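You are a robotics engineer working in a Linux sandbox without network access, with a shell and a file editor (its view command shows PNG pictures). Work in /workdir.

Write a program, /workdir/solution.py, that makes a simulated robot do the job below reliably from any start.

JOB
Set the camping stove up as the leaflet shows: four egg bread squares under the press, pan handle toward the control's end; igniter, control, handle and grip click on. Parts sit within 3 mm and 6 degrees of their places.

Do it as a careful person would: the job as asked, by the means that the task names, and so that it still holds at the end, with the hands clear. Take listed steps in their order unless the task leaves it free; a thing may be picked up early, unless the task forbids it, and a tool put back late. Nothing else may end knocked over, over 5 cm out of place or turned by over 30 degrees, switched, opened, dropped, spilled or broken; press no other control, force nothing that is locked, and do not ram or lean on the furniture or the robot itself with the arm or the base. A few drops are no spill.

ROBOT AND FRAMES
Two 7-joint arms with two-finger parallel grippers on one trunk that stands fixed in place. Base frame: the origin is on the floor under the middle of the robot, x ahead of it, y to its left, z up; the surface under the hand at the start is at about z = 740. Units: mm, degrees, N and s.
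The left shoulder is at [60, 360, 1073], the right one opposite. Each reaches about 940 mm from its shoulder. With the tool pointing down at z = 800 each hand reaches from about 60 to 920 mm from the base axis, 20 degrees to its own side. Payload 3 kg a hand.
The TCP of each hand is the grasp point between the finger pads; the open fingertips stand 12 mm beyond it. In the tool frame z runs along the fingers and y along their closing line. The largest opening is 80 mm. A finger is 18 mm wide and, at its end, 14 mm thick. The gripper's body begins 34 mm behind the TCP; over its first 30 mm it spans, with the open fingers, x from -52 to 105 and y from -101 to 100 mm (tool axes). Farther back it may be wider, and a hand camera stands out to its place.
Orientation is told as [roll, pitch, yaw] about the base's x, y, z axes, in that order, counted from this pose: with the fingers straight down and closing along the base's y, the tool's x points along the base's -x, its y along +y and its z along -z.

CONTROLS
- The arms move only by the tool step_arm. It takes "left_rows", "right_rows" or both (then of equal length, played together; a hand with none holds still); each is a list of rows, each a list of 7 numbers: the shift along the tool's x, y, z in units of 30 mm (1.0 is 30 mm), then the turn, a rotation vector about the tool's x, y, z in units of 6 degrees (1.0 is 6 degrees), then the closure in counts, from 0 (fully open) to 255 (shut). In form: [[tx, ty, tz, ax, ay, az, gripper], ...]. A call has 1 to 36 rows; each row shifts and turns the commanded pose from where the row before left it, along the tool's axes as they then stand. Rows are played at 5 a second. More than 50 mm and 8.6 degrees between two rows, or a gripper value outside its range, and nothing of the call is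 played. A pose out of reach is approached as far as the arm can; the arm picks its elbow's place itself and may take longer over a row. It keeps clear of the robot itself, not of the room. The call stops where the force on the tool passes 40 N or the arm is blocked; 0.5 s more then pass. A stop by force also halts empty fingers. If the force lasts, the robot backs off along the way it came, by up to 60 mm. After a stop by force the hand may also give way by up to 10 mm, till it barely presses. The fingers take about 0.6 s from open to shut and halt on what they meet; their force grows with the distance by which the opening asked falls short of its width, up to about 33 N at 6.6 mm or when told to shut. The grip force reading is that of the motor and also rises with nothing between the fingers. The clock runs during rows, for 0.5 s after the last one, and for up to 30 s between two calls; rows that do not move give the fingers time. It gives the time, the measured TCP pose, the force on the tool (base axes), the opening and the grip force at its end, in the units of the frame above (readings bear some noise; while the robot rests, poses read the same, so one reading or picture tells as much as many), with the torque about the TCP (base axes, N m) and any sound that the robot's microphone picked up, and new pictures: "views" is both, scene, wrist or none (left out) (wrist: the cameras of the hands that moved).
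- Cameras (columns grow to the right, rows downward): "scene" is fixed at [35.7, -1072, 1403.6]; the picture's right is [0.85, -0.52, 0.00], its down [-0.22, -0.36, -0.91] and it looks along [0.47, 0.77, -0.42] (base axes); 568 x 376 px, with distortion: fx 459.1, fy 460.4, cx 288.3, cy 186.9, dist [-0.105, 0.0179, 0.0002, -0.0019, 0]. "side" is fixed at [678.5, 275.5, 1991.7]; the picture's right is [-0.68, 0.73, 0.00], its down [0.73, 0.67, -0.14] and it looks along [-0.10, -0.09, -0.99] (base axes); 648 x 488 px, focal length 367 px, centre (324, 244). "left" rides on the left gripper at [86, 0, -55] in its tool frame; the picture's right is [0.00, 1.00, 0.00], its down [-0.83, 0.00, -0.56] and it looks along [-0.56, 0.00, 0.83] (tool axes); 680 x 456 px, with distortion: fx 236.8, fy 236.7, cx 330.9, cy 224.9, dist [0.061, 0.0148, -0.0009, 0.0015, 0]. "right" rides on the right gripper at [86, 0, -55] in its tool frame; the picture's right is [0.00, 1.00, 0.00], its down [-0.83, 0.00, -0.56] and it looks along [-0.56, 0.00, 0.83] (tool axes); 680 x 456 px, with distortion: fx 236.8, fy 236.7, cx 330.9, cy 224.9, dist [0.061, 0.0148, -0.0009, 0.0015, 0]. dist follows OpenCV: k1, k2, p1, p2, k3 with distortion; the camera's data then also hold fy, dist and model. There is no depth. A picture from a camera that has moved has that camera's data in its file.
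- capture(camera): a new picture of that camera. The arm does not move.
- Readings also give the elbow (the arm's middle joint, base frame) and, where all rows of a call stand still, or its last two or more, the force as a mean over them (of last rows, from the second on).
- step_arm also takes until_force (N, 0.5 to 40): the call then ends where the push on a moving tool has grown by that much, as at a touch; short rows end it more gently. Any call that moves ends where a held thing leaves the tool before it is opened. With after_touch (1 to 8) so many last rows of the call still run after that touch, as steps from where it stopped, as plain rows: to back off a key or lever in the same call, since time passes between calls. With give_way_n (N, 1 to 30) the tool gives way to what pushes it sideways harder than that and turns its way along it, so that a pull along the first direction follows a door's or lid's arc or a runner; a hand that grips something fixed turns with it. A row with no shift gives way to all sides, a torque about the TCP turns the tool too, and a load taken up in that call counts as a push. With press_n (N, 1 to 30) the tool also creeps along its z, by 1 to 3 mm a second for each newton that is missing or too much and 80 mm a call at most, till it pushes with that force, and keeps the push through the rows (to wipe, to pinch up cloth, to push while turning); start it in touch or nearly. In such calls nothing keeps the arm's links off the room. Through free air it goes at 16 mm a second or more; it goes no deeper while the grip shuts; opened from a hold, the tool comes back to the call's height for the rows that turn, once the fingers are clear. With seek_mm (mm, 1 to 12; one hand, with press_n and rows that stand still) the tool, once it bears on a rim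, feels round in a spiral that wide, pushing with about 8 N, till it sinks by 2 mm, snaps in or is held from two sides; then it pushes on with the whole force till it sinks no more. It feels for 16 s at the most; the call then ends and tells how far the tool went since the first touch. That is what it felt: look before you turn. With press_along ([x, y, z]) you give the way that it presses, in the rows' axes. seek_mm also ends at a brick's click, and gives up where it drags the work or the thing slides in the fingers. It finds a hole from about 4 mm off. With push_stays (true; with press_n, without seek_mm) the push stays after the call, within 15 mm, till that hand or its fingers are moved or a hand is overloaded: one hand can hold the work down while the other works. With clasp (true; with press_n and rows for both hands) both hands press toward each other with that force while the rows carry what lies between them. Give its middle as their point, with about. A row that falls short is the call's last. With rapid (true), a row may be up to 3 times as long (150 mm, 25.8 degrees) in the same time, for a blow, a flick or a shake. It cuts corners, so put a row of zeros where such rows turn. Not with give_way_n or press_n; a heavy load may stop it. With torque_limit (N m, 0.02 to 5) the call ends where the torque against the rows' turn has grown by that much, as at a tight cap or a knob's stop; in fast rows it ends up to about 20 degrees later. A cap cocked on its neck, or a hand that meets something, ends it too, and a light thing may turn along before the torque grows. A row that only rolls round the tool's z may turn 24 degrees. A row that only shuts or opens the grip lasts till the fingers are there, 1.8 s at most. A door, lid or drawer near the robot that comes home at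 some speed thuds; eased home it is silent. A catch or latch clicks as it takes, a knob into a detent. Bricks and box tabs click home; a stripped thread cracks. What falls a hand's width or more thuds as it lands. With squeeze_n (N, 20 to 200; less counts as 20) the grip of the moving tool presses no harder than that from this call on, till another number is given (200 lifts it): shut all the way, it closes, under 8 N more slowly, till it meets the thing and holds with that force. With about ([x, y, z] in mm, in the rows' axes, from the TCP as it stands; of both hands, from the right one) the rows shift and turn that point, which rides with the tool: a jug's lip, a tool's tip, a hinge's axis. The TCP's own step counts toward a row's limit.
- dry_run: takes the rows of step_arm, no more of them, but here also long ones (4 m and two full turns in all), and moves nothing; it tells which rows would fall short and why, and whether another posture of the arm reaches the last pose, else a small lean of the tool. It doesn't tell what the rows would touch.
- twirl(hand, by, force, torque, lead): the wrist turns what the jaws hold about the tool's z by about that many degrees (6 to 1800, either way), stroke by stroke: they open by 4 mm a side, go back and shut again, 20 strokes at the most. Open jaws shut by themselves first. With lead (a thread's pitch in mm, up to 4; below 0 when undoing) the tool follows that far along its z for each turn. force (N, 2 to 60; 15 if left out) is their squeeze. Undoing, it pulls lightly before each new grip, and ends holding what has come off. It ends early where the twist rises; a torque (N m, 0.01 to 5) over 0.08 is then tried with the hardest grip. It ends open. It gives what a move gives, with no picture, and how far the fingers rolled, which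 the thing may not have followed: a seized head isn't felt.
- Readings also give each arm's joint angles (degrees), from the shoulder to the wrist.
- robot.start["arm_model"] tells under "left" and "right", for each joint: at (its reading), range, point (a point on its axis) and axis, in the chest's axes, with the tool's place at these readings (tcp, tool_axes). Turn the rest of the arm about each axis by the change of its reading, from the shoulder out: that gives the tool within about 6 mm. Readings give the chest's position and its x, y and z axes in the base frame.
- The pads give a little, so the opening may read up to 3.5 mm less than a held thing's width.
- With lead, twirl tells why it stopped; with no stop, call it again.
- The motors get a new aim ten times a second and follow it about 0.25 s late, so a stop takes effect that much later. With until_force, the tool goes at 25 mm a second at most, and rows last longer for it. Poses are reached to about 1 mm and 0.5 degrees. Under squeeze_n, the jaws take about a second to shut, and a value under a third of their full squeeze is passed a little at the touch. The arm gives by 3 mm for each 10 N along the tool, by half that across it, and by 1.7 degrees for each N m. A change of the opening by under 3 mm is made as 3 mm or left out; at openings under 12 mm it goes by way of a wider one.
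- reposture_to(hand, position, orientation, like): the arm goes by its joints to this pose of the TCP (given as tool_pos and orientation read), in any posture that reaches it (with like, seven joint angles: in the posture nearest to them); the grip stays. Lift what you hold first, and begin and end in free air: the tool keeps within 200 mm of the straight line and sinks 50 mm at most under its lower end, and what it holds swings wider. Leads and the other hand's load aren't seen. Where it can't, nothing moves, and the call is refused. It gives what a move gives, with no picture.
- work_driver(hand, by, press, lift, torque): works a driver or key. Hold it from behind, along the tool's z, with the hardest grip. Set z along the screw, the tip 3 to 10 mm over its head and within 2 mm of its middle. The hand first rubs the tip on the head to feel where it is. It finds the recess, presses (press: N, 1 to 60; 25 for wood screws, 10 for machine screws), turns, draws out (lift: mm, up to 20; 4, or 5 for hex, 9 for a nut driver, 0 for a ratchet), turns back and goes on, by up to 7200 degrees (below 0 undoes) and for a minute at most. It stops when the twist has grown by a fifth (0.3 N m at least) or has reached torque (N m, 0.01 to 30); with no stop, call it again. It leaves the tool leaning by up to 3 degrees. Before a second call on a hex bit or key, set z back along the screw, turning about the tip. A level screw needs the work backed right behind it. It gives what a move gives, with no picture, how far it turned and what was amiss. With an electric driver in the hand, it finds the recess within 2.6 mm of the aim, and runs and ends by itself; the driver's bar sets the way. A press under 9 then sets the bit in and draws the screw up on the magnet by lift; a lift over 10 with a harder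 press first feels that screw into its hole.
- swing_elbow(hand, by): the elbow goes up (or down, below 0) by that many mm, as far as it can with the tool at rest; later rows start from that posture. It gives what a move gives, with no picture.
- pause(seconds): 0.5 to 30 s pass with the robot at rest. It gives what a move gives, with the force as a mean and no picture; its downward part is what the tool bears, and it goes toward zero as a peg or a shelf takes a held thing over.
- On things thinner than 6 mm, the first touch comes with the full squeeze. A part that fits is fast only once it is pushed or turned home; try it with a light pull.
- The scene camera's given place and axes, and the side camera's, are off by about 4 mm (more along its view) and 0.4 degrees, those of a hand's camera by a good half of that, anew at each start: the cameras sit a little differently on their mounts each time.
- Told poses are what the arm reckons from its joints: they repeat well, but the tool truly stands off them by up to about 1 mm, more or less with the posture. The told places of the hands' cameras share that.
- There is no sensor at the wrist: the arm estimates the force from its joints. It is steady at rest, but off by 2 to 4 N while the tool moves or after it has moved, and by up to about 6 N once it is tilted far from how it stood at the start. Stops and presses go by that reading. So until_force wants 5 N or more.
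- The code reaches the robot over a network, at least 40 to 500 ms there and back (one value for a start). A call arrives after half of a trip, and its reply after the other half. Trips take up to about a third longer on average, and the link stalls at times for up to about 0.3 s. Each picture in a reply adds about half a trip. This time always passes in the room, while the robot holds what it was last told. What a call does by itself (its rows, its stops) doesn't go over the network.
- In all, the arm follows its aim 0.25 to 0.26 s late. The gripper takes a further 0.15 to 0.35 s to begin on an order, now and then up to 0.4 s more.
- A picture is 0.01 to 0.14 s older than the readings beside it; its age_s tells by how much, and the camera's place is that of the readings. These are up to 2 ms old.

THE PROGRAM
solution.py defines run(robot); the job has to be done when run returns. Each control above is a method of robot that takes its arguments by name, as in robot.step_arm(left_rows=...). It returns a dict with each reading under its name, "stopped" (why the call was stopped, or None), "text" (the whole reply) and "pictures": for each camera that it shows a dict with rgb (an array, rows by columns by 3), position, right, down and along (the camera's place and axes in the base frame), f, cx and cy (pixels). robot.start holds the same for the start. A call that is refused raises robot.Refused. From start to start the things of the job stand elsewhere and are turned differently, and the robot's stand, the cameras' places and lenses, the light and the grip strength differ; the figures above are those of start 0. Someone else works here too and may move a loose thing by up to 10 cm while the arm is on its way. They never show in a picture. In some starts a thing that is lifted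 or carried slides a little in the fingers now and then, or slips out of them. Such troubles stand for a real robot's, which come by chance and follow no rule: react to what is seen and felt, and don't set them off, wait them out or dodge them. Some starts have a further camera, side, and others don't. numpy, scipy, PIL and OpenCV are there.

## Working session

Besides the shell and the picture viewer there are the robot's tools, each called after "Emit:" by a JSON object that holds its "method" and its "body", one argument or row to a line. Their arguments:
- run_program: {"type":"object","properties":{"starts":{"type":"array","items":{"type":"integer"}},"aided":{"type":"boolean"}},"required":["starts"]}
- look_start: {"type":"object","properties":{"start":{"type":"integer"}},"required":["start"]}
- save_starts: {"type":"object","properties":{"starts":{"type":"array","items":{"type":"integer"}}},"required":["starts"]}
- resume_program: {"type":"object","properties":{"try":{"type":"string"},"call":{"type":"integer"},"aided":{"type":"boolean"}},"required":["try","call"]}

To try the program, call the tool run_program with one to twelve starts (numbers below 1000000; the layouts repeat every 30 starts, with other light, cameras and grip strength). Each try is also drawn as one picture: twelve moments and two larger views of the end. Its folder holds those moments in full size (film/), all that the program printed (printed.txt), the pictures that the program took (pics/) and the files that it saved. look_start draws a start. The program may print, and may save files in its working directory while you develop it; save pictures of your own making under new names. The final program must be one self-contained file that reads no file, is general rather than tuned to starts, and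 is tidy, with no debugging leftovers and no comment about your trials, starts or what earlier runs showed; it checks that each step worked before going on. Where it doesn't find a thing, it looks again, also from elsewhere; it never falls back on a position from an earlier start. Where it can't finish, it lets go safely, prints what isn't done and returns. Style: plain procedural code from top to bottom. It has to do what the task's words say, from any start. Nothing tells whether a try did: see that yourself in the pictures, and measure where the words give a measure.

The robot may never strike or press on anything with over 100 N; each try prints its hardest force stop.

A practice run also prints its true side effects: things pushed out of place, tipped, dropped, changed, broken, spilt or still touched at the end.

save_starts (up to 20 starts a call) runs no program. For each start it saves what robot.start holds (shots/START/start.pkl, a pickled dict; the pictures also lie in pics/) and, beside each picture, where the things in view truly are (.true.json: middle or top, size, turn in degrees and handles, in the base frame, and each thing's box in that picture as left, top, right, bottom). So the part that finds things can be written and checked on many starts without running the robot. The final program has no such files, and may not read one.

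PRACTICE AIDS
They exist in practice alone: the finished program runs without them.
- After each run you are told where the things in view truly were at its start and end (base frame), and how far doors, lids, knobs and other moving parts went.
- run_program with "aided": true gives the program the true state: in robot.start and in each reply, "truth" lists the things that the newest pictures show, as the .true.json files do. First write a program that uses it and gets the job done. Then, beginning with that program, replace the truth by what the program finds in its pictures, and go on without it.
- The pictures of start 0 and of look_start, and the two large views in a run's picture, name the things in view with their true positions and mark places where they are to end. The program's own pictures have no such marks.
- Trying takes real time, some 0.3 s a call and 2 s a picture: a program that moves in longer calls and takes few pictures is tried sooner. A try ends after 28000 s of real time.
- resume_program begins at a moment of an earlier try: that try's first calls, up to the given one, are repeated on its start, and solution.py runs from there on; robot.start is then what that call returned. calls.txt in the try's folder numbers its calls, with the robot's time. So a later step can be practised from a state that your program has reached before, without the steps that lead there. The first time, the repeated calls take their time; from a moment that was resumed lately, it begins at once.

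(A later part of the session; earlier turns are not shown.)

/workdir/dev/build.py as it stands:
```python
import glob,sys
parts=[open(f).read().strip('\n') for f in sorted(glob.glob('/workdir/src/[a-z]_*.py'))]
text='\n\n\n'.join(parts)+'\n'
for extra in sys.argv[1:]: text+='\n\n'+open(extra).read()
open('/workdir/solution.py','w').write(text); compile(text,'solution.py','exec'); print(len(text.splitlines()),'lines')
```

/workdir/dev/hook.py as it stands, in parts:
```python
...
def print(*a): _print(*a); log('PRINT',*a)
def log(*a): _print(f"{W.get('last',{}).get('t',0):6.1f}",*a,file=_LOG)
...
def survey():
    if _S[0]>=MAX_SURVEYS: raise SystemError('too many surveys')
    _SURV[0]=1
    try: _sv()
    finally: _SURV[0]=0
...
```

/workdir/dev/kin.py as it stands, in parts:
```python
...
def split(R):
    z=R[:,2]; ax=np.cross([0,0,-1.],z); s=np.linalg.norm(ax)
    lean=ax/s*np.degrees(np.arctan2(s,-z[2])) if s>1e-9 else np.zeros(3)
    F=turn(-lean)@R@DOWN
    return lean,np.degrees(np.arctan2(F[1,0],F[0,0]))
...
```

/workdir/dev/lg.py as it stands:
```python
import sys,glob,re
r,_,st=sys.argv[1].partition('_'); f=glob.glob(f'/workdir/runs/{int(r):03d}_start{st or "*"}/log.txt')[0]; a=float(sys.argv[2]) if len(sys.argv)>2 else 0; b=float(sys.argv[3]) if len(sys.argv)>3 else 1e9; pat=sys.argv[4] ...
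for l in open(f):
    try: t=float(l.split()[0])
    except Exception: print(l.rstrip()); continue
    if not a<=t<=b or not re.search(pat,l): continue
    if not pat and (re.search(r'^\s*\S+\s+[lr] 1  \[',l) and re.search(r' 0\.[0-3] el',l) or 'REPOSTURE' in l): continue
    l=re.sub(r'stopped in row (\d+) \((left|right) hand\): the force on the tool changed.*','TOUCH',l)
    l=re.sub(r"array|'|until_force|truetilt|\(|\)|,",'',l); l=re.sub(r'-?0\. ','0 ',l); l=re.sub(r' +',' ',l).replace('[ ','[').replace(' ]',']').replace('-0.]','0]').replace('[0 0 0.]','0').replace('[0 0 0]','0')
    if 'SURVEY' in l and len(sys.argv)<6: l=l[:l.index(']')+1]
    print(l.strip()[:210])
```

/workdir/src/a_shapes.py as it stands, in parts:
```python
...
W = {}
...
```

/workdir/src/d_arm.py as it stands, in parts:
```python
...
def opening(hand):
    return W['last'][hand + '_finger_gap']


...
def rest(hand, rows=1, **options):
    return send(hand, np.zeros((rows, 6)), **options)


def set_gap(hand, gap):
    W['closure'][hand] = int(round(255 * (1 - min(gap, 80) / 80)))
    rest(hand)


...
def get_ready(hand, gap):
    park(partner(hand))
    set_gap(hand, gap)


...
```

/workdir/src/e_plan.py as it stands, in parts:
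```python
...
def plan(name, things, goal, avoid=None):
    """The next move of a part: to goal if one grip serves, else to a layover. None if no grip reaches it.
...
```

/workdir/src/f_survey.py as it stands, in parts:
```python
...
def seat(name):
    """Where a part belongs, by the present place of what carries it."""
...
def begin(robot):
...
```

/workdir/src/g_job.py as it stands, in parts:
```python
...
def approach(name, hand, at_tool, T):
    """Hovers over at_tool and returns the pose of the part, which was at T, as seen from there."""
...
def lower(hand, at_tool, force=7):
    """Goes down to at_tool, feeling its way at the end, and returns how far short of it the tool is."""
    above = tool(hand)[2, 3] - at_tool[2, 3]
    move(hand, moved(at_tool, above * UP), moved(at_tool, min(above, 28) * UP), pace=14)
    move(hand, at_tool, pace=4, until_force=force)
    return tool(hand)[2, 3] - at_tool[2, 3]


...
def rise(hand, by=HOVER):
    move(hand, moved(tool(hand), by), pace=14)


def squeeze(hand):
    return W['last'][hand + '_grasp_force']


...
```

Emit:
{"method": "run_program", "body": {
  "starts": [11,12,13,14],
  "aided": true
}}

```text
start 11: the program ran to its end; ended at 1366 s after 613 calls; force stops 0; side effects: none; picture: runs/035_start11/film.png
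truly, at the start (base frame, mm): camping stove middle [647.0, 53.0, 778.0], turned -95.0 degrees; drip bowl middle [548.0, 546.0, 747.0], turned 135.0 degrees; burner base middle [657.0, -134.0, 751.0], turned -17.0 degrees; flame ring middle [478.0, -26.0, 745.0], turned 176.0 degrees; flame cover middle [789.0, -136.0, 747.0], turned -95.0 degrees; pot stand middle [871.0, 483.0, 763.0], turned -166.0 degrees; griddle pan middle [611.0, 292.0, 756.0], turned -9.0 degrees; egg bread square middle [807.0, 182.0, 749.0], turned -91.0 degrees; egg bread square middle [808.0, 100.0, 749.0], turned -89.0 degrees; egg bread square middle [802.0, 19.0, 749.0], turned -87.0 degrees; egg bread square middle [802.0, -59.0, 749.0], turned -97.0 degrees; bread press middle [853.0, 303.0, 757.0], turned -95.0 degrees; igniter middle [701.0, -209.0, 747.0], turned -68.0 degrees; gas control middle [865.0, -273.0, 750.0], turned -69.0 degrees; griddle handle middle [450.0, -210.0, 748.0], turned 106.0 degrees; press grip middle [688.0, -259.0, 753.0], turned -84.0 degrees
truly, at the end (base frame, mm): camping stove middle [647.0, 53.0, 778.0], turned -95.0 degrees; drip bowl middle [643.0, 83.0, 805.0], turned 73.0 degrees; burner base middle [643.0, 84.0, 813.0], turned -97.0 degrees; flame ring middle [642.0, 84.0, 825.0], turned -39.0 degrees; pot stand middle [643.0, 84.0, 824.0], turned -94.0 degrees; griddle pan middle [642.0, 67.0, 864.0], turned -95.0 degrees; egg bread square middle [603.0, 49.0, 861.0], turned 175.0 degrees; egg bread square middle [609.0, 125.0, 861.0], turned -5.0 degrees; egg bread square middle [678.0, 45.0, 861.0], turned -5.0 degrees; bread press middle [643.0, 84.0, 887.0], turned 85.0 degrees; gas control middle [578.0, -29.0, 809.0], turned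 -95.0 degrees; griddle handle middle [631.0, -67.0, 878.0], turned -95.0 degrees; press grip middle [643.0, 84.0, 905.0], turned -164.0 degrees; white hen egg middle [575.0, -447.0, 775.0], turned -90.0 degrees; brown hen egg middle [575.0, -535.0, 775.0], turned -90.0 degrees; white hen egg middle [635.0, -447.0, 775.0], turned -90.0 degrees
The stove is set up.
TRUE MISFIT bowl 0.6, base 0.6, ring 0.8, cover 1.7, stand 0.6/1, pan 0.8/0, bread 1.1/0, bread 1.5/0, bread 0.9/0, bread 2.5/0, press 0.6/0, igniter 0.2, control 0.5/0, handle 1.6/0, grip 0.6

start 12: the program ran to its end; ended at 940 s after 494 calls; force stops 0; side effects: none; picture: runs/035_start12/film.png
truly, at the start (base frame, mm): camping stove middle [642.0, -40.0, 778.0], turned -90.0 degrees; drip bowl middle [590.0, 400.0, 747.0], turned 28.0 degrees; burner base middle [555.0, -328.0, 751.0], turned -101.0 degrees; flame ring middle [379.0, -231.0, 745.0], turned 21.0 degrees; flame cover middle [775.0, -402.0, 747.0], turned 91.0 degrees; pot stand middle [803.0, 435.0, 763.0], turned -6.0 degrees; griddle pan middle [649.0, 180.0, 756.0], turned 1.0 degrees; egg bread square middle [808.0, 74.0, 749.0], turned -79.0 degrees; egg bread square middle [811.0, -7.0, 749.0], turned -94.0 degrees; egg bread square middle [789.0, -108.0, 749.0], turned -95.0 degrees; egg bread square middle [569.0, -214.0, 749.0], turned 34.0 degrees; bread press middle [898.0, 246.0, 757.0], turned -16.0 degrees; igniter middle [708.0, -231.0, 747.0], turned 101.0 degrees; gas control middle [655.0, -226.0, 750.0], turned -122.0 degrees; griddle handle middle [475.0, -182.0, 748.0], turned 105.0 degrees; press grip middle [757.0, -265.0, 753.0], turned 153.0 degrees
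truly, at the end (base frame, mm): camping stove middle [642.0, -40.0, 778.0], turned -90.0 degrees; drip bowl middle [635.0, -10.0, 805.0], turned -31.0 degrees; burner base middle [635.0, -10.0, 813.0], turned 154.0 degrees; flame ring middle [635.0, -10.0, 825.0], turned -21.0 degrees; pot stand middle [636.0, -10.0, 824.0], turned 90.0 degrees; griddle pan middle [635.0, -27.0, 864.0], turned -90.0 degrees; egg bread square middle [599.0, -46.0, 861.0], turned -90.0 degrees; egg bread square middle [598.0, 28.0, 861.0], turned 89.0 degrees; egg bread square middle [672.0, -47.0, 861.0], turned 180.0 degrees; bread press middle [636.0, -9.0, 887.0], turned 90.0 degrees; gas control middle [580.0, -128.0, 809.0], turned -90.0 degrees; griddle handle middle [634.0, -162.0, 878.0], turned -90.0 degrees; press grip middle [636.0, -9.0, 905.0], turned 153.0 degrees
The stove is set up.
TRUE MISFIT bowl 0.0, base 0.0, ring 0.0, cover 0.0, stand 1.0/-0, pan 0.5/0, bread 2.3/0, bread 0.7/-0, bread 0.7/-1, bread 0.8/-0, press 1.4/-0, igniter 0.0, control 0.0/0, handle 1.1/0, grip 1.4

start 13: the program ran to its end; ended at 989 s after 542 calls; force stops 0; side effects: none; picture: runs/035_start13/film.png
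truly, at the start (base frame, mm): camping stove middle [650.0, 104.0, 778.0], turned -92.0 degrees; drip bowl middle [619.0, 570.0, 747.0], turned -118.0 degrees; burner base middle [436.0, -141.0, 751.0], turned 39.0 degrees; flame ring middle [435.0, 11.0, 745.0], turned 62.0 degrees; flame cover middle [754.0, -165.0, 747.0], turned -3.0 degrees; pot stand middle [843.0, 576.0, 763.0], turned 74.0 degrees; griddle pan middle [618.0, 342.0, 756.0], turned -90.0 degrees; egg bread square middle [807.0, 173.0, 749.0], turned -81.0 degrees; egg bread square middle [460.0, 100.0, 749.0], turned -56.0 degrees; egg bread square middle [792.0, 102.0, 749.0], turned -95.0 degrees; egg bread square middle [603.0, -148.0, 749.0], turned 19.0 degrees; bread press middle [857.0, 384.0, 757.0], turned 89.0 degrees; igniter middle [545.0, -157.0, 747.0], turned -94.0 degrees; gas control middle [579.0, -53.0, 750.0], turned 10.0 degrees; griddle handle middle [690.0, -79.0, 748.0], turned -9.0 degrees; press grip middle [711.0, -250.0, 753.0], turned -13.0 degrees
truly, at the end (base frame, mm): camping stove middle [649.0, 104.0, 778.0], turned -91.0 degrees; drip bowl middle [643.0, 135.0, 805.0], turned -89.0 degrees; burner base middle [642.0, 134.0, 813.0], turned 113.0 degrees; pot stand middle [642.0, 135.0, 824.0], turned 179.0 degrees; griddle pan middle [642.0, 117.0, 864.0], turned -91.0 degrees; egg bread square middle [604.0, 97.0, 861.0], turned -1.0 degrees; egg bread square middle [679.0, 96.0, 861.0], turned -1.0 degrees; egg bread square middle [607.0, 172.0, 861.0], turned 89.0 degrees; bread press middle [642.0, 134.0, 887.0], turned -91.0 degrees; gas control middle [585.0, 17.0, 809.0], turned -91.0 degrees; griddle handle middle [640.0, -18.0, 878.0],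 turned -91.0 degrees; press grip middle [642.0, 134.0, 905.0], turned 121.0 degrees; white hen egg middle [575.0, -397.0, 775.0], turned -90.0 degrees; brown hen egg middle [575.0, -485.0, 775.0], turned -90.0 degrees; white hen egg middle [635.0, -397.0, 775.0], turned -90.0 degrees
The stove is set up.
TRUE MISFIT bowl 1.0, base 0.5, ring 0.5, cover 1.0, stand 1.0/0, pan 0.7/0, bread 0.8/0, bread 0.3/0, bread 0.5/0, bread 1.5/0, press 0.5/0, igniter 0.6, control 0.5/0, handle 0.7/0, grip 0.5

start 14: the program ran to its end; ended at 1053 s after 562 calls; force stops 0; side effects: none; picture: runs/035_start14/film.png
truly, at the start (base frame, mm): camping stove middle [634.0, -41.0, 778.0], turned -90.0 degrees; drip bowl middle [575.0, 402.0, 747.0], turned -60.0 degrees; burner base middle [488.0, -356.0, 751.0], turned -15.0 degrees; flame ring middle [481.0, -136.0, 745.0], turned 70.0 degrees; flame cover middle [763.0, -243.0, 747.0], turned 167.0 degrees; pot stand middle [901.0, 451.0, 763.0], turned -35.0 degrees; griddle pan middle [593.0, 177.0, 756.0], turned 180.0 degrees; egg bread square middle [785.0, 80.0, 749.0], turned -75.0 degrees; egg bread square middle [806.0, -4.0, 749.0], turned -99.0 degrees; egg bread square middle [784.0, -81.0, 749.0], turned -89.0 degrees; egg bread square middle [767.0, -386.0, 749.0], turned -95.0 degrees; bread press middle [856.0, 248.0, 757.0], turned 176.0 degrees; igniter middle [582.0, -325.0, 747.0], turned -20.0 degrees; gas control middle [650.0, -222.0, 750.0], turned 118.0 degrees; griddle handle middle [539.0, -237.0, 748.0], turned 157.0 degrees; press grip middle [806.0, -168.0, 753.0], turned 125.0 degrees
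truly, at the end (base frame, mm): camping stove middle [634.0, -41.0, 778.0], turned -90.0 degrees; drip bowl middle [627.0, -12.0, 805.0], turned -153.0 degrees; burner base middle [627.0, -12.0, 813.0], turned 32.0 degrees; pot stand middle [628.0, -12.0, 824.0], turned 0.0 degrees; griddle pan middle [626.0, -27.0, 864.0], turned -90.0 degrees; egg bread square middle [806.0, -4.0, 749.0], turned -99.0 degrees; egg bread square middle [784.0, -81.0, 749.0], turned -89.0 degrees; egg bread square middle [589.0, 27.0, 861.0], turned -180.0 degrees; bread press middle [856.0, 248.0, 757.0], turned 176.0 degrees; igniter middle [587.0, -11.0, 814.0], turned 19.0 degrees; gas control middle [571.0, -129.0, 809.0], turned -90.0 degrees; griddle handle middle [625.0, -162.0, 878.0], turned -91.0 degrees; press grip middle [806.0, -168.0, 753.0], turned 125.0 degrees; camping stove leaflet middle [949.0, -100.0, 873.0], turned -90.0 degrees
igniter: it is no longer in the hand
making way: it is no longer where it was
base: it is no longer in the hand
cover: it is no longer in the hand
bread 2: it met something on its way down
gave up (dev limit)
TRUE MISFIT bowl 1.0, base 1.0, ring 1.4, cover 1.4 dz5 tilt180, stand 1.4/0, pan 1.1/0, bread 122.2/16 dz-112, bread 144.7/-9 dz-112, bread 123.7/1 dz-112, bread 0.6/-0, press 345.7/-4 dz-130, igniter 0.0, control 1.0/0, handle 1.2/-1, grip 238.1 dz-152
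```

```bash
cd /workdir; python3 dev/lg.py 035_14 0 2000 'PRINT|PLAN|DRAG|SURVEY|MISFIT|END' | cut -c1-130 | grep -v "PLAN bread" ; python3 dev/lg.py 035_14 0 2000 | grep -A28 "PLAN cover" | cut -c1-190 | head -64
```

```text
29.7 SURVEY missing []
29.7 PLAN igniter right layover c45.1 take [582.5 -324.8 755.2 -14.2 4.7 71.8] put [402.5 10.8 755.2 -15. 0 90]
73.1 PLAN igniter left layover c19.9 take [407.3 9.1 756.2 0.3 42. -0.4] put [690.6 58.2 814.6 -41.6 24. -120]
114.8 PLAN igniter left final c3.0 take [686.7 50.9 812.8 1.3 4.8 -15.] put [586.3 -12.1 817. 3.5 3.5 -45.]
128.6 PRINT igniter: it is no longer in the hand
220.3 SURVEY missing []
220.3 PLAN igniter left final c1.0 take [686.6 49.3 812.8 3.5 3.5 -44.9] put [586.1 -11.9 817. 5. 0 -89.9]
287.9 PLAN control right final c2.0 take [650.2 -223. 755.4 9.7 2.3 -76.5] put [571.5 -128.8 814.4 -9.7 2.6 75.1]
331.9 PLAN handle right layover c28.3 take [588.4 -259.4 757. 15.1 34.9 -23.4] put [356.3 36.7 757. -19. -32.9 150]
342.5 PRINT making way: it is no longer where it was
381.9 SURVEY missing []
381.9 PLAN handle left layover c24.9 take [411.3 -221.2 754.7 -1.9 -4.6 -201.7] put [446.3 10 754.7 0 5. 0]
441.2 PLAN bowl left final c0.6 take [652.4 402. 757.7 0 9. 90] put [625.9 -90.9 815.7 9. 0 -0.1]
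471.8 MISFIT bowl 0.0 0.0 0.0
471.8 PLAN base right final c3.0 take [488. -356.8 755.4 2.6 9.7 -15.] put [625.9 -11.4 817.4 0 10 0]
498.3 PRINT base: it is no longer in the hand
538.9 SURVEY missing []
538.9 PLAN base right final c4.5 take [547.2 -210.4 756.4 19.3 5.2 -75.] put [627. -12.3 818.4 10 17.3 -30.1]
575.1 MISFIT base 0.3 0.3 0.0
575.1 PLAN ring left final c3.8 take [480 -137. 755.4 5. -8.7 30] put [627.3 -12. 835.4 2.6 9.7 -195.]
622.6 MISFIT ring 0.1 0.1 0.0
622.6 PLAN cover right final c0.3 take [763.3 -243.8 757. 0 5. 0] put [626.9 -11.8 843. -2.5 4.3 30]
656.2 PRINT cover: it is no longer in the hand
695.8 SURVEY missing []
695.8 PLAN cover right final c3.8 take [813.1 -232.8 756.8 -10 -17.3 150] put [626.6 -12.5 842.8 14.2 14.1 -45.1]
739.4 MISFIT cover -0.6 0.1 0.0
739.4 PLAN stand None
739.4 DRAG stand left [910.4 403.1 802.1 2.2 -19.9 16.] [-89.1 12.9 0]
780.8 PLAN stand left final c0.2 take [823.7 410.1 785. 5. 0.3 -86.4] put [664.8 -49.9 846. 3.5 3.5 -45.]
807.5 MISFIT stand 0.4 1.5 -0.6
807.5 PLAN pan left final c0.4 take [687.7 175.8 760 5. 9. -89.9] put [625.6 67. 868.3 -9. 4.9 0.4]
843.3 MISFIT pan -1.3 1.2 0.6
843.3 PLAN handle right final c3.4 take [349.5 10.2 755.4 -0.1 10 180.7] put [628.8 -110.4 887. 10 0.1 90.8]
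913.3 MISFIT pan 1.2 1.9 1.0
913.3 PLAN pan right final c0.1 take [626.3 66.2 868.3 -9. -0.2 1.3] put [625.9 67.5 868.3 -9. 0 0.2]
943.1 MISFIT pan -1.2 0.1 -0.6
983.0 MISFIT bread 1 4.5 1.2 0.3
993.0 MISFIT bread 1 0.0 0.7 0.8
1037.3 PRINT bread 2: it met something on its way down
1052.7 PRINT gave up dev limit
1052.7 END real 1110 cpu 140
1052.7 PRINT TRUE MISFIT bowl 1.0 base 1.0 ring 1.4 cover 1.4 dz5 tilt180 stand 1.4/0 pan 1.1/0 bread 122.2/16 dz-112 bread 144.7/
622.6 PLAN cover right final c0.3 take [763.3 -243.8 757. 0 5. 0] put [626.9 -11.8 843. -2.5 4.3 30]
644.3 fit cover v [62] s=0.60 d [0.6 0.2 0] 0 | err [0.7 -0.6] z 0.0 yaw 0.0 0
647.9 r 8 {: 7} [764.1 -243.5 757.3] F [-0.8 0.6 2.7] gap 72.5 0.1 el4
649.6 r 1 [764.2 -243.8 757.4] F [-1.2 0.1 1.8] gap 54.9 35.7 el4
652.2 r 8 [764.1 -243.7 869.3] F [0.7 0.7 0.5] gap 37.2 0.1 el3 stopped in row 3 right hand: the held thing left the tool; the commanded pose is now the measured one
652.2 load cover prior | err [-52.4 -11.7] z 111.9 yaw 0.0 180 gap 37.2
652.2 fit cover v [63] s=0.10 d [1.1 0 0.3] 0 | err [-51.3 -11.7] z 112.2 yaw 0.0 180
652.2 fit cover v [63] s=0.41 d [4.1 0 5.9] [-0.1 14.9 0] | err [-48.3 -11.7] z 117.8 yaw 0.0 180
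656.2 load cover prior gap 0.0
656.2 fit cover v [64] s=0.11 d [0.9 0.7 0.3] 0
656.2 fit cover v [64] s=0.16 d [-7.1 -4.1 5.] [-3.5 6.1 0]
656.2 PRINT cover: it is no longer in the hand
695.8 SURVEY missing []
695.8 PLAN cover right final c3.8 take [813.1 -232.8 756.8 -10 -17.3 150] put [626.6 -12.5 842.8 14.2 14.1 -45.1]
716.7 fit cover v [72] s=0.35 d [3. 0.4 0] 0
720.5 r 9 {: 7} [816.5 -231.7 756.8] F [-1.2 0.1 0.3] gap 71.9 0.1 el21
722.2 r 1 [816.6 -231.7 756.9] F [-1.1 0.3 0.4] gap 54.9 35.8 el21
732.8 load cover prior | err [-0.7 1.1] z 0.3 yaw 0.0 180 gap 54.9
732.8 fit cover v [73] s=0.33 d [0.6 -0.5 0] 0 | err [-0.1 0.6] z 0.3 yaw 0.0 180
732.8 fit cover v [73] s=0.74 d [1.6 -1.6 -3.2] [3.9 3.9 0] | err [0.9 -0.5] z -2.9 yaw 0.0 180
732.8 fit stove v [73] s=0.67 d [0.7 0.2 0] 0 | err [-0.4 -0.6] z 0.0 yaw -0.1 0
736.6 r 8 {: 6} [625.3 -9.7 847.7] F [-1.3 -1.3 0.7] gap 54.9 35.2 el5 TOUCH
739.4 fit stove v [74] s=0.70 d [0 -0.1 0] 0 | err [-0.4 -0.7] z 0.0 yaw -0.0 0
739.4 fit cover v [74] s=0.70 d [0.2 0.5 0] 0 | err [0.8 -1.] z -5.0 yaw 0.0 180
739.4 MISFIT cover -0.6 0.1 0.0
739.4 PLAN stand None
739.4 DRAG stand left [910.4 403.1 802.1 2.2 -19.9 16.] [-89.1 12.9 0]
755.7 l 1 [400.0 370.2 1149.7] F [0.5 0.5 -0.7] gap 0.0 28.1 el27
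764.2 fit stand v [75] s=0.55 d [1.3 0 0] [0 0 -0.3] | err [-1.1 -0.1] z 0.0 yaw -0.7 0
768.1 l 9 {: 7} [905.1 402.3 822.7] F [0.4 1.1 -1.6] gap 0.0 28.3 el10
770.6 l 10 {: 6} [911.3 403.0 801.5] F [-3.4 -0.8 3.7] gap 0.0 28.0 el9 TOUCH
778.4 l 36 {press_n: 7} [823.5 416.0 800.6] F [3.3 0.0 7.2] gap 0.0 27.7 el16
780.8 fit stand v [76] s=0.53 d [9.5 0.2 0] [0 0 -5.7] | err [-0.7 -0.1] z 0.0 yaw 0.6 0
780.8 PLAN stand left final c0.2 take [823.7 410.1 785. 5. 0.3 -86.4] put [664.8 -49.9 846. 3.5 3.5 -45.]
787.1 fit stand v [77] s=0.62 d [0.3 0.1 0] [0 0 -0.3] | err [-0.3 0] z 0.0 yaw 0.3 0
790.8 l 8 {: 7} [824.1 409.5 784.6] F [-1.0 1.2 0.6] gap 22.0 0.0 el21
792.0 l 1 [824.3 409.5 784.6] F [-0.5 1.3 0.5] gap 4.7 36.1 el21
801.0 load stand prior | err [-0.5 0.5] z 0.5 yaw -0.1 0 gap 4.7
801.0 fit stand v [78] s=0.62 d [-0.1 -0.1 0.3] [0 0 0.4] | err [-0.6 0.5] z 0.8 yaw 0.3 0
801.0 fit stand v [78] s=0.61 d [-0.1 -0.1 0.3] [0 0 0.4] | err [-0.6 0.5] z 0.9 yaw 0.3 0
801.0 fit stove v [78] s=0.72 d [-0.6 0.3 0] [0 0 0.4] | err [-1. -0.3] z 0.0 yaw 0.3 0
804.9 l 8 {: 5} [665.9 -50.7 845.5] F [-1.0 -0.1 -0.8] gap 4.7 36.0 el25 TOUCH
```

```bash
cd /workdir && for f in runs/0[23]*/log.txt; do grep -B3 -A1 "left the tool" $f | grep -E "left the tool|load .* prior|^ *[0-9.]+ +[lr] 1 " | sed -E 's/F \[[^]]*\]//; s/stopped in (row [0-9]+).*left the tool.*/\1 LEFT/; s/ +/ /g' | cut -c1-110 | sed "s|^|$(echo $f | cut -c6-16) |"; done | grep -v bread | tail -70
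```

```text
032_start7/  311.6 l 2 [801.1, 68.3, 759.5] gap 60.5 0.5 el6 row 1 LEFT
032_start7/  312.6 l 1 [801.1, 68.3, 759.5] gap 60.5 1.0 el6 
032_start7/  313.8 l 1 [801.1, 68.3, 759.5] gap 65.5 0.1 el6 
032_start7/  315.4 l 1 [801.2, 68.4, 759.7] gap 58.9 1.8 el7 row 1 LEFT
032_start7/  316.8 l 1 [801.2, 68.4, 759.7] gap 66.7 0.1 el7 
032_start7/  318.2 l 1 [801.2, 68.3, 760.0] gap 58.9 1.5 el7 row 1 LEFT
032_start7/  319.4 l 1 [801.1, 68.3, 759.9] gap 66.7 0.1 el7 
032_start7/  320.9 l 1 [801.2, 68.3, 760.2] gap 58.9 1.1 el7 row 1 LEFT
032_start7/  322.3 l 1 [801.2, 68.3, 760.1] gap 65.9 0.0 el7 
032_start7/  323.8 l 1 [801.3, 68.3, 760.4] gap 60.1 0.5 el7 row 1 LEFT
032_start7/  326.0 l 1 [801.3, 68.4, 760.4] gap 60.1 0.9 el7 
032_start7/  327.4 l 1 [801.3, 68.4, 760.4] gap 66.3 0.0 el7 
032_start7/  328.6 l 1 [801.1, 68.4, 760.7] gap 59.7 0.9 el7 
032_start7/  329.4 l 2 [801.1, 68.4, 760.7] gap 59.7 1.1 el7 row 1 LEFT
032_start7/  330.4 l 1 [801.1, 68.4, 760.7] gap 59.7 1.0 el7 
034_start7/  220.5 l 1 [801.2, 68.6, 758.7] gap 65.5 0.0 el14 
034_start7/  221.9 l 1 [801.2, 68.6, 758.9] gap 60.8 0.5 el14 row 1 LEFT
034_start7/  223.3 l 1 [801.2, 68.7, 758.9] gap 66.7 0.0 el14 
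034_start7/  224.7 l 1 [801.2, 68.7, 759.0] gap 62.0 0.6 el14 row 1 LEFT
034_start7/  226.9 l 1 [801.2, 68.6, 759.0] gap 62.0 0.3 el14 
034_start7/  228.3 l 1 [801.2, 68.7, 759.0] gap 67.1 0.0 el14 
034_start7/  229.8 l 1 [801.2, 68.7, 759.2] gap 60.1 0.4 el14 row 1 LEFT
034_start7/  231.2 l 1 [801.2, 68.6, 759.2] gap 66.3 0.0 el14 
034_start7/  232.5 l 1 [801.2, 68.6, 759.6] gap 61.2 0.7 el15 row 1 LEFT
034_start7/  234.7 l 1 [801.2, 68.6, 759.6] gap 61.2 1.1 el15 
034_start7/ 1014.7 l 1 [866.4, 215.3, 764.4] gap 23.4 39.1 el14 
034_start7/ 1016.3 l 5 [866.1, 215.6, 811.8] gap 0.0 30.2 el16 row 4 LEFT
034_start7/ 1016.3 load press prior | err [-0.2 -0.5] z 47.4 yaw -0.7 truetilt 0 gap 0.0
034_start8/  340.1 r 1 [810.1, -5.7, 758.1] gap 62.3 0.2 el9 
034_start8/  342.0 r 1 [810.1, -5.7, 758.1] gap 62.3 0.1 el9 
034_start8/  343.3 r 1 [810.1, -5.7, 758.1] gap 66.1 0.2 el9 
034_start8/  344.7 r 1 [810.1, -5.7, 758.3] gap 61.2 1.2 el9 row 1 LEFT
034_start8/  346.6 r 1 [810.1, -5.7, 758.3] gap 61.2 1.0 el9 
034_start8/  350.9 r 1 [810.1, -5.7, 758.4] gap 61.6 0.9 el9 
034_start8/  352.0 r 1 [810.1, -5.8, 758.3] gap 65.5 0.0 el9 
034_start8/  353.2 r 1 [810.1, -5.6, 758.6] gap 60.5 0.9 el9 
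034_start8/  353.9 r 2 [810.1, -5.6, 758.6] gap 60.5 0.4 el9 row 1 LEFT
034_start8/  354.7 r 1 [810.0, -5.6, 758.6] gap 60.5 0.8 el9 
034_start8/  355.8 r 1 [810.0, -5.7, 758.5] gap 66.8 0.0 el9 
034_start8/  357.0 r 1 [810.1, -5.8, 758.9] gap 59.1 1.1 el9 row 1 LEFT
034_start8/  358.2 r 1 [810.1, -5.8, 758.8] gap 66.8 0.1 el9 
034_start8/  359.6 r 1 [810.2, -5.8, 759.0] gap 60.2 0.5 el9 row 1 LEFT
034_start8/  361.5 r 1 [810.2, -5.8, 759.0] gap 60.2 1.4 el9 
034_start8/  405.2 l 1 [642.3, 514.4, 757.1] gap 2.1 39.0 el34 
034_start8/  406.6 l 5 [643.1, 513.9, 807.6] gap 0.0 29.1 el32 row 5 LEFT
034_start8/  406.6 load bowl prior | err [-0.1 0.2] z 50.5 yaw 0.0 truetilt 0 gap 0.0
034_start8/ 1000.4 l 8 {'until_force': 5} [603.3, 135.3, 870.0] gap 48.6 1.1 el25 row 8 LEFT
034_start9/  638.1 r 1 [787.6, -115.4, 759.1] gap 52.8 0.0 el10 
034_start9/  639.3 r 1 [787.7, -115.4, 759.3] gap 46.8 1.6 el10 
034_start9/  640.6 r 1 [787.6, -115.4, 758.4] gap 47.4 2.2 el10 
034_start9/  641.5 r 2 [787.6, -115.4, 758.5] gap 40.5 9.9 el10 row 2 LEFT
034_start9/  642.3 r 1 [787.6, -115.4, 758.5] gap 46.8 1.9 el10 
035_start11  381.6 l 1 [802.3, 20.2, 757.9] gap 53.2 0.0 el4 
035_start11  383.2 l 1 [802.3, 20.2, 758.0] gap 48.4 0.9 el4 
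035_start11  385.9 l 1 [802.3, 20.2, 758.0] gap 48.6 1.0 el4 
035_start11  393.3 l 11 [524.4, -151.7, 837.7] gap 48.8 1.9 el29 row 5 LEFT
035_start11 1097.4 l 1 [806.5, 182.8, 758.6] gap 47.2 1.0 el15 
035_start11 1100.1 l 1 [806.5, 182.8, 758.6] gap 47.3 0.3 el15 
035_start11 1101.9 l 1 [806.5, 182.8, 758.6] gap 53.4 0.1 el15 
035_start11 1103.5 l 1 [806.6, 182.8, 758.7] gap 46.5 0.9 el15 row 1 LEFT
035_start11 1106.3 l 1 [806.5, 182.8, 758.7] gap 46.5 0.5 el15 
035_start14  127.3 l 1 [686.1, 50.3, 812.9] gap 13.9 36.1 el32 
035_start14  128.6 l 5 [685.4, 49.9, 863.9] gap 0.0 28.6 el31 row 5 LEFT
035_start14  128.6 load igniter prior | err [-1.7 -0.1] z 50.8 yaw 0.0 truetilt 0 gap 0.0
035_start14  494.2 r 1 [487.8, -355.8, 755.3] gap 53.6 36.1 el3 
035_start14  498.3 r 10 [547.1, -207.3, 867.2] gap 31.3 0.0 el11 thud row 10 LEFT
035_start14  498.3 load base prior | err [-0. 0.7] z 111.9 yaw 0.0 truetilt 0 gap 31.3
035_start14  649.6 r 1 [764.2, -243.8, 757.4] gap 54.9 35.7 el4 
035_start14  652.2 r 8 [764.1, -243.7, 869.3] gap 37.2 0.1 el3 row 3 LEFT
035_start14  652.2 load cover prior | err [-52.4 -11.7] z 111.9 yaw 0.0 truetilt 180 gap 37.2
```

```bash
cd /workdir && python3 dev/lg.py 035_14 993 1040 | cut -c1-200 | tail -22; cat > dev/pinches.py <<'EOF'
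import sys,re,glob
for r in sys.argv[1:]:
  for f in sorted(glob.glob(f'/workdir/runs/{r}*/log.txt')):
    print('==',f.split('/')[3]); on=False; last=''
    for l in open(f):
        w=l.split()
        if 'PLAN' in l and len(w)>2: last=w[2]
        if " fit " in l and w[1]=='fit' and not on: name=w[2]
        if "'until_force': 7" in l and name=='bread': on=True; print(f'\n{w[0]}',end=' '); continue
        m=re.search(r' [lr] (\d+) .*gap ([\d.]+) ([\d.]+)',l)
        if on and m and int(m[1])<=2: print(f'{m[2]}/{m[3]}',end=' ') if float(m[2])<51 or 56<float(m[2])<64 else print('|',end=' ')
        elif on: on=False; print('=>',l[7:30].strip(), l.strip()[-8:] if 'load' in l else '',end='')
    print()
EOF
python3 dev/pinches.py 034 035 | cut -c1-330
```

```text
993.0 fit pan v [91] s=0.63 d [-0.3 -0.3 0] [0 0 -0.1] | err [0 0.2] z 0.3 yaw -0.6 0
993.0 fit bread 1 v [91] s=0.73 d [-0.5 -0.1 0] [0 0 0.5] | err [0.6 0] z -0.1 yaw 0.6 0
993.0 MISFIT bread 1 0.0 0.7 0.8
993.0 PLAN bread 2 left final c2.8 take [783.6 79. 758.5 1.3 -4.8 -164.9] put [664.2 26.8 870.4 0 5. -0.2]
993.0 PLAN bread 4 left final c9.7 take [793.6 -3.2 758.5 -1.4 -9.9 -187.9] put [663.9 15.3 870.4 10 0 -90.2]
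993.0 PLAN bread 3 right final c4.1 take [783.4 -81.5 758.5 0.1 -5. 181.3] put [664.2 26.8 870.4 0 5. -0.2]
993.0 PLAN bread 2 left final c2.8 take [783.6 79. 758.5 1.3 -4.8 -164.9] put [664.2 26.8 870.4 0 5. -0.2]
1016.3 fit bread 2 v [92] s=0.71 d [0.3 0.7 0] [0 0 0.4] | err [-0.9 -0.2] z 0.0 yaw 0.5 0
1020.1 l 9 {: 7} [784.1 80.0 757.9] F [-0.3 0.6 0.2] gap 65.4 0.1 el14
1022.5 l 1 [784.1 80.0 758.0] F [-0.3 0.4 0.2] gap 48.7 0.9 el14
1024.2 l 1 [784.1 80.0 758.0] F [-0.2 0.4 0.3] gap 48.7 0.9 el14
1033.5 load bread 2 prior | err [74.1 -3.9] z 49.6 yaw -0.2 0 gap 48.4
1033.5 fit bread 2 v [93] s=0.12 d [0.5 -0.2 0.1] 0 | err [74.6 -4.1] z 49.7 yaw -0.2 0
1033.5 fit bread 2 v [93] s=0.42 d [8.9 0 8.4] [0 -0.6 0] | err [83. -4.] z 58.0 yaw -0.2 0
1033.5 fit pan v [93] s=0.59 d [-0.6 0.3 0] [0 0 0.1] | err [-0.3 0.7] z 0.3 yaw -0.5 0
1037.3 l 9 {: 5} [655.2 22.0 869.7] F [-0.1 0.5 0.5] gap 48.4 0.0 el36 TOUCH
1037.3 PRINT bread 2: it met something on its way down
== 034_start5

== 034_start7

218.9 | 60.8/0.5 | 62.0/0.6 62.0/0.3 | 60.1/0.4 | 61.2/0.7 61.2/1.1 => load bread 1 prior | gap 61.2
294.2 => r 10 {'until_force' 
337.9 | 48.8/1.6 48.8/1.5 => load bread 2 prior | gap 48.8
727.3 | 48.8/0.6 48.8/0.7 => load bread 1 prior | gap 48.8
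788.4 | 48.8/1.2 48.8/0.2 | 48.0/1.6 48.4/2.5 => load bread 2 prior | gap 48.4
852.2 | 48.8/0.8 48.8/0.3 | 48.0/0.1 48.0/0.7 | 41.0/10.3 | 48.0/1.2 48.0/0.1 | 47.2/1.0 47.2/1.1 => load bread 3 prior | gap 47.2
931.4 | 49.5/0.0 49.5/0.1 | 46.4/2.0 | 46.4/2.9 | 48.0/2.4 48.4/2.2 => REPOSTURE right 53 34 j 
== 034_start8

245.9 | 46.5/1.2 | 48.6/1.3 48.6/1.1 => load bread 4 prior | gap 48.6
337.5 | 62.3/0.2 62.3/0.1 | 61.2/1.2 61.2/1.0 | 61.6/0.5 61.6/0.9 | 60.5/0.9 60.5/0.4 60.5/0.8 | 59.1/1.1 | 60.2/0.5 60.2/1.4 => load bread 4 prior | gap 60.2
984.7 | 49.0/2.2 49.0/3.1 => load bread 1 prior | gap 49.0
1039.1 | 48.6/0.4 49.0/1.2 | 47.9/0.5 47.9/0.8 => load bread 2 prior | gap 47.9
1104.0 | 46.5/1.7 | 49.3/1.7 49.3/1.9 => REPOSTURE left 38 38 j3 
1147.4 | 46.9/2.5 | 48.6/0.2 48.6/0.4 | 47.9/1.1 47.9/1.6 => REPOSTURE left 38 39 j3 
== 034_start9

560.9 | 48.9/1.1 48.9/1.0 => load bread 1 prior | gap 48.6
612.2 | 46.8/2.7 | 46.8/2.0 | 46.8/2.2 | 46.8/2.0 | 46.8/2.8 | 46.8/2.3 | 46.8/1.9 | 46.8/2.3 | 46.8/2.5 | 46.8/1.9 | 46.8/1.6 47.4/2.2 40.5/9.9 46.8/1.9 => REPOSTURE right 48 31 j 
698.8 | 46.8/1.4 | 46.8/1.9 | 46.8/1.7 | 49.8/0.0 49.8/0.0 | 48.6/2.0 48.6/1.8 => load bread 3 prior | gap 48.6
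750.0 | 49.5/0.0 49.5/0.0 | 48.0/1.5 47.7/1.0 => load bread 4 prior | gap 48.3
== 035_start11

379.8 | 48.4/0.9 48.6/1.0 => l 11  [524.4, -151. 
430.7 | 46.5/1.5 | 49.2/1.6 49.2/1.5 => load bread 3 prior | gap 49.2
947.5 | 49.0/0.8 49.0/0.5 | 48.5/2.5 48.7/2.3 => load bread 1 prior | gap 48.8
1020.2 | 48.5/0.4 48.7/1.1 => REPOSTURE left 36 35 j3 
1072.0 | 49.5/0.1 49.5/0.1 | 47.7/0.7 47.7/0.8 | 47.9/0.6 47.9/0.5 | 46.0/0.7 | 47.2/1.0 47.3/0.3 | 46.5/0.9 46.5/0.5 => REPOSTURE left 58 32 j3 
1170.7 | 48.8/0.7 48.8/0.7 | 48.0/0.4 48.0/0.4 | 46.2/1.0 | 46.2/1.8 | 47.9/2.5 47.9/2.1 => REPOSTURE right 36 36 j 
== 035_start12

568.7 | 49.0/0.0 48.5/0.7 | 46.4/1.3 | 46.2/1.3 | 46.4/1.0 | 46.4/1.4 | 46.2/1.1 | 46.4/1.5 | 46.2/1.0 | 46.6/1.7 | 46.6/1.7 | 46.2/1.4 46.2/1.3 46.2/1.0 => REPOSTURE right 41 41 j 
651.8 | 46.8/1.9 | 48.6/0.5 48.6/1.1 => load bread 2 prior | gap 49.0
720.2 | 48.8/0.6 48.8/0.6 | 46.6/1.8 | 46.4/2.0 | 46.6/1.9 | 46.6/1.7 | 47.9/1.7 47.8/0.9 => REPOSTURE left 36 36 j3 
787.9 | 46.8/1.8 | 48.6/0.1 49.1/1.2 => load bread 4 prior | gap 49.1
== 035_start13

235.3 => l 10 {'until_force' 
254.1 | 48.9/0.9 48.9/1.3 => REPOSTURE left 39 39 j3 
293.1 | 49.0/0.4 49.0/0.2 | 48.3/1.2 48.1/0.7 => load bread 2 prior | gap 48.1
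643.9 | 46.6/2.6 | 48.6/1.4 48.6/1.8 => load bread 1 prior | gap 48.8
688.5 | 48.9/1.0 48.9/1.7 => load bread 2 prior | gap 49.2
745.9 | 48.8/0.1 48.8/0.6 | 47.9/0.0 47.9/0.6 | 41.2/11.2 | 47.9/0.0 48.0/1.7 => load bread 3 prior | gap 48.0
832.5 | 48.9/0.5 48.9/1.1 | 48.1/1.0 48.1/1.5 => REPOSTURE left 36 36 j3 
== 035_start14

957.8 | 49.9/0.0 49.9/0.0 | 48.0/1.3 48.4/1.9 => load bread 1 prior | gap 48.4
1020.1 | 48.7/0.9 48.7/0.9 => load bread 2 prior | gap 48.4
```

```bash
cd /workdir && cat > tmp/x2.py <<'EOF'
def run(robot):
    begin(robot); survey(); k=0
    for name in ('bread 1','bread 2','bread 3','bread 4'):
        step=plan(name,W['things'],seat(name))
        if step is None or step['gap']>60: continue
        hand=step['hand']; get_ready(hand,66); src=approach(name,hand,step['source']@step['take'],step['source'])
        lower(hand,src@step['take'])
        for trial in range(18):
            asked=(48.6,48.3)[trial%2]; delta=(0.6,0.9,None)[trial//2%3]
            set_gap(hand,52.6); pre=opening(hand); set_gap(hand,asked); out=f'{name} {hand[0]} pre {pre} ask {asked}: {opening(hand)}/{squeeze(hand)}'
            if opening(hand)<asked-0.7:
                out+=f' d{delta}'
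                if delta: set_gap(hand,opening(hand)+delta); out+=f' [{80*(1-W["closure"][hand]/255):.1f}] {opening(hand)}/{squeeze(hand)}'
            for _ in range(4): rest(hand,2); out+=f' {opening(hand)}/{squeeze(hand)}'
            log('T',out)
        set_gap(hand,66); rise(hand)
_judge=lambda:0
EOF
python3 dev/build.py dev/hook.py tmp/x2.py
```

```text
1905 lines
```

Emit:
{"method": "run_program", "body": {
  "starts": [9,12],
  "aided": true
}}

```text
start 9: the program ran to its end; ended at 606 s after 503 calls; force stops 0; side effects: none; picture: runs/036_start9/film.png
truly, at the start (base frame, mm): camping stove middle [644.0, 17.0, 778.0], turned -90.0 degrees; drip bowl middle [481.0, 470.0, 747.0], turned 80.0 degrees; burner base middle [386.0, -199.0, 751.0], turned 102.0 degrees; flame ring middle [661.0, -253.0, 745.0], turned -94.0 degrees; flame cover middle [789.0, -262.0, 747.0], turned -125.0 degrees; pot stand middle [780.0, 460.0, 763.0], turned -20.0 degrees; griddle pan middle [581.0, 261.0, 756.0], turned 92.0 degrees; egg bread square middle [780.0, 213.0, 749.0], turned -36.0 degrees; egg bread square middle [441.0, -43.0, 749.0], turned -1.0 degrees; egg bread square middle [788.0, -116.0, 749.0], turned 84.0 degrees; egg bread square middle [798.0, 96.0, 749.0], turned -14.0 degrees; bread press middle [917.0, 258.0, 757.0], turned -103.0 degrees; igniter middle [515.0, 68.0, 747.0], turned -128.0 degrees; gas control middle [401.0, -108.0, 750.0], turned 0.0 degrees; griddle handle middle [536.0, -253.0, 748.0], turned -125.0 degrees; press grip middle [650.0, -169.0, 753.0], turned -47.0 degrees
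truly, at the end (base frame, mm): camping stove middle [644.0, 17.0, 778.0], turned -90.0 degrees; drip bowl middle [481.0, 470.0, 747.0], turned 80.0 degrees; burner base middle [386.0, -199.0, 751.0], turned 102.0 degrees; flame ring middle [661.0, -253.0, 745.0], turned -94.0 degrees; flame cover middle [789.0, -262.0, 747.0], turned -125.0 degrees; pot stand middle [780.0, 460.0, 763.0], turned -20.0 degrees; griddle pan middle [581.0, 261.0, 756.0], turned 92.0 degrees; egg bread square middle [781.0, 214.0, 749.0], turned -37.0 degrees; egg bread square middle [441.0, -44.0, 749.0], turned -1.0 degrees; egg bread square middle [787.0, -116.0, 749.0], turned 85.0 degrees; egg bread square middle [799.0, 96.0, 749.0], turned -14.0 degrees; bread press middle [917.0, 258.0, 757.0], turned -103.0 degrees; igniter middle [515.0, 68.0, 747.0], turned -128.0 degrees; gas control middle [401.0, -108.0, 750.0], turned 0.0 degrees; griddle handle middle [536.0, -253.0, 748.0], turned -125.0 degrees; press grip middle [650.0, -169.0, 753.0], turned -47.0 degrees

start 12: the program ran to its end; ended at 747 s after 526 calls; force stops 0; side effects: none; picture: runs/036_start12/film.png
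truly, at the start (base frame, mm): camping stove middle [642.0, -40.0, 778.0], turned -90.0 degrees; drip bowl middle [590.0, 400.0, 747.0], turned 28.0 degrees; burner base middle [555.0, -328.0, 751.0], turned -101.0 degrees; flame ring middle [379.0, -231.0, 745.0], turned 21.0 degrees; flame cover middle [775.0, -402.0, 747.0], turned 91.0 degrees; pot stand middle [803.0, 435.0, 763.0], turned -6.0 degrees; griddle pan middle [649.0, 180.0, 756.0], turned 1.0 degrees; egg bread square middle [808.0, 74.0, 749.0], turned -79.0 degrees; egg bread square middle [811.0, -7.0, 749.0], turned -94.0 degrees; egg bread square middle [789.0, -108.0, 749.0], turned -95.0 degrees; egg bread square middle [569.0, -214.0, 749.0], turned 34.0 degrees; bread press middle [898.0, 246.0, 757.0], turned -16.0 degrees; igniter middle [708.0, -231.0, 747.0], turned 101.0 degrees; gas control middle [655.0, -226.0, 750.0], turned -122.0 degrees; griddle handle middle [475.0, -182.0, 748.0], turned 105.0 degrees; press grip middle [757.0, -265.0, 753.0], turned 153.0 degrees
truly, at the end (base frame, mm): camping stove middle [642.0, -40.0, 778.0], turned -90.0 degrees; drip bowl middle [590.0, 400.0, 747.0], turned 28.0 degrees; burner base middle [555.0, -328.0, 751.0], turned -101.0 degrees; flame ring middle [379.0, -231.0, 745.0], turned 21.0 degrees; flame cover middle [775.0, -402.0, 747.0], turned 91.0 degrees; pot stand middle [803.0, 435.0, 763.0], turned -6.0 degrees; griddle pan middle [649.0, 180.0, 756.0], turned 1.0 degrees; egg bread square middle [809.0, 74.0, 749.0], turned -79.0 degrees; egg bread square middle [813.0, -6.0, 749.0], turned -94.0 degrees; egg bread square middle [789.0, -108.0, 749.0], turned -96.0 degrees; egg bread square middle [570.0, -214.0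, 749.0], turned 34.0 degrees; bread press middle [898.0, 246.0, 757.0], turned -16.0 degrees; igniter middle [708.0, -231.0, 747.0], turned 101.0 degrees; gas control middle [655.0, -226.0, 750.0], turned -122.0 degrees; griddle handle middle [475.0, -182.0, 748.0], turned 105.0 degrees; press grip middle [757.0, -265.0, 753.0], turned 153.0 degrees
```

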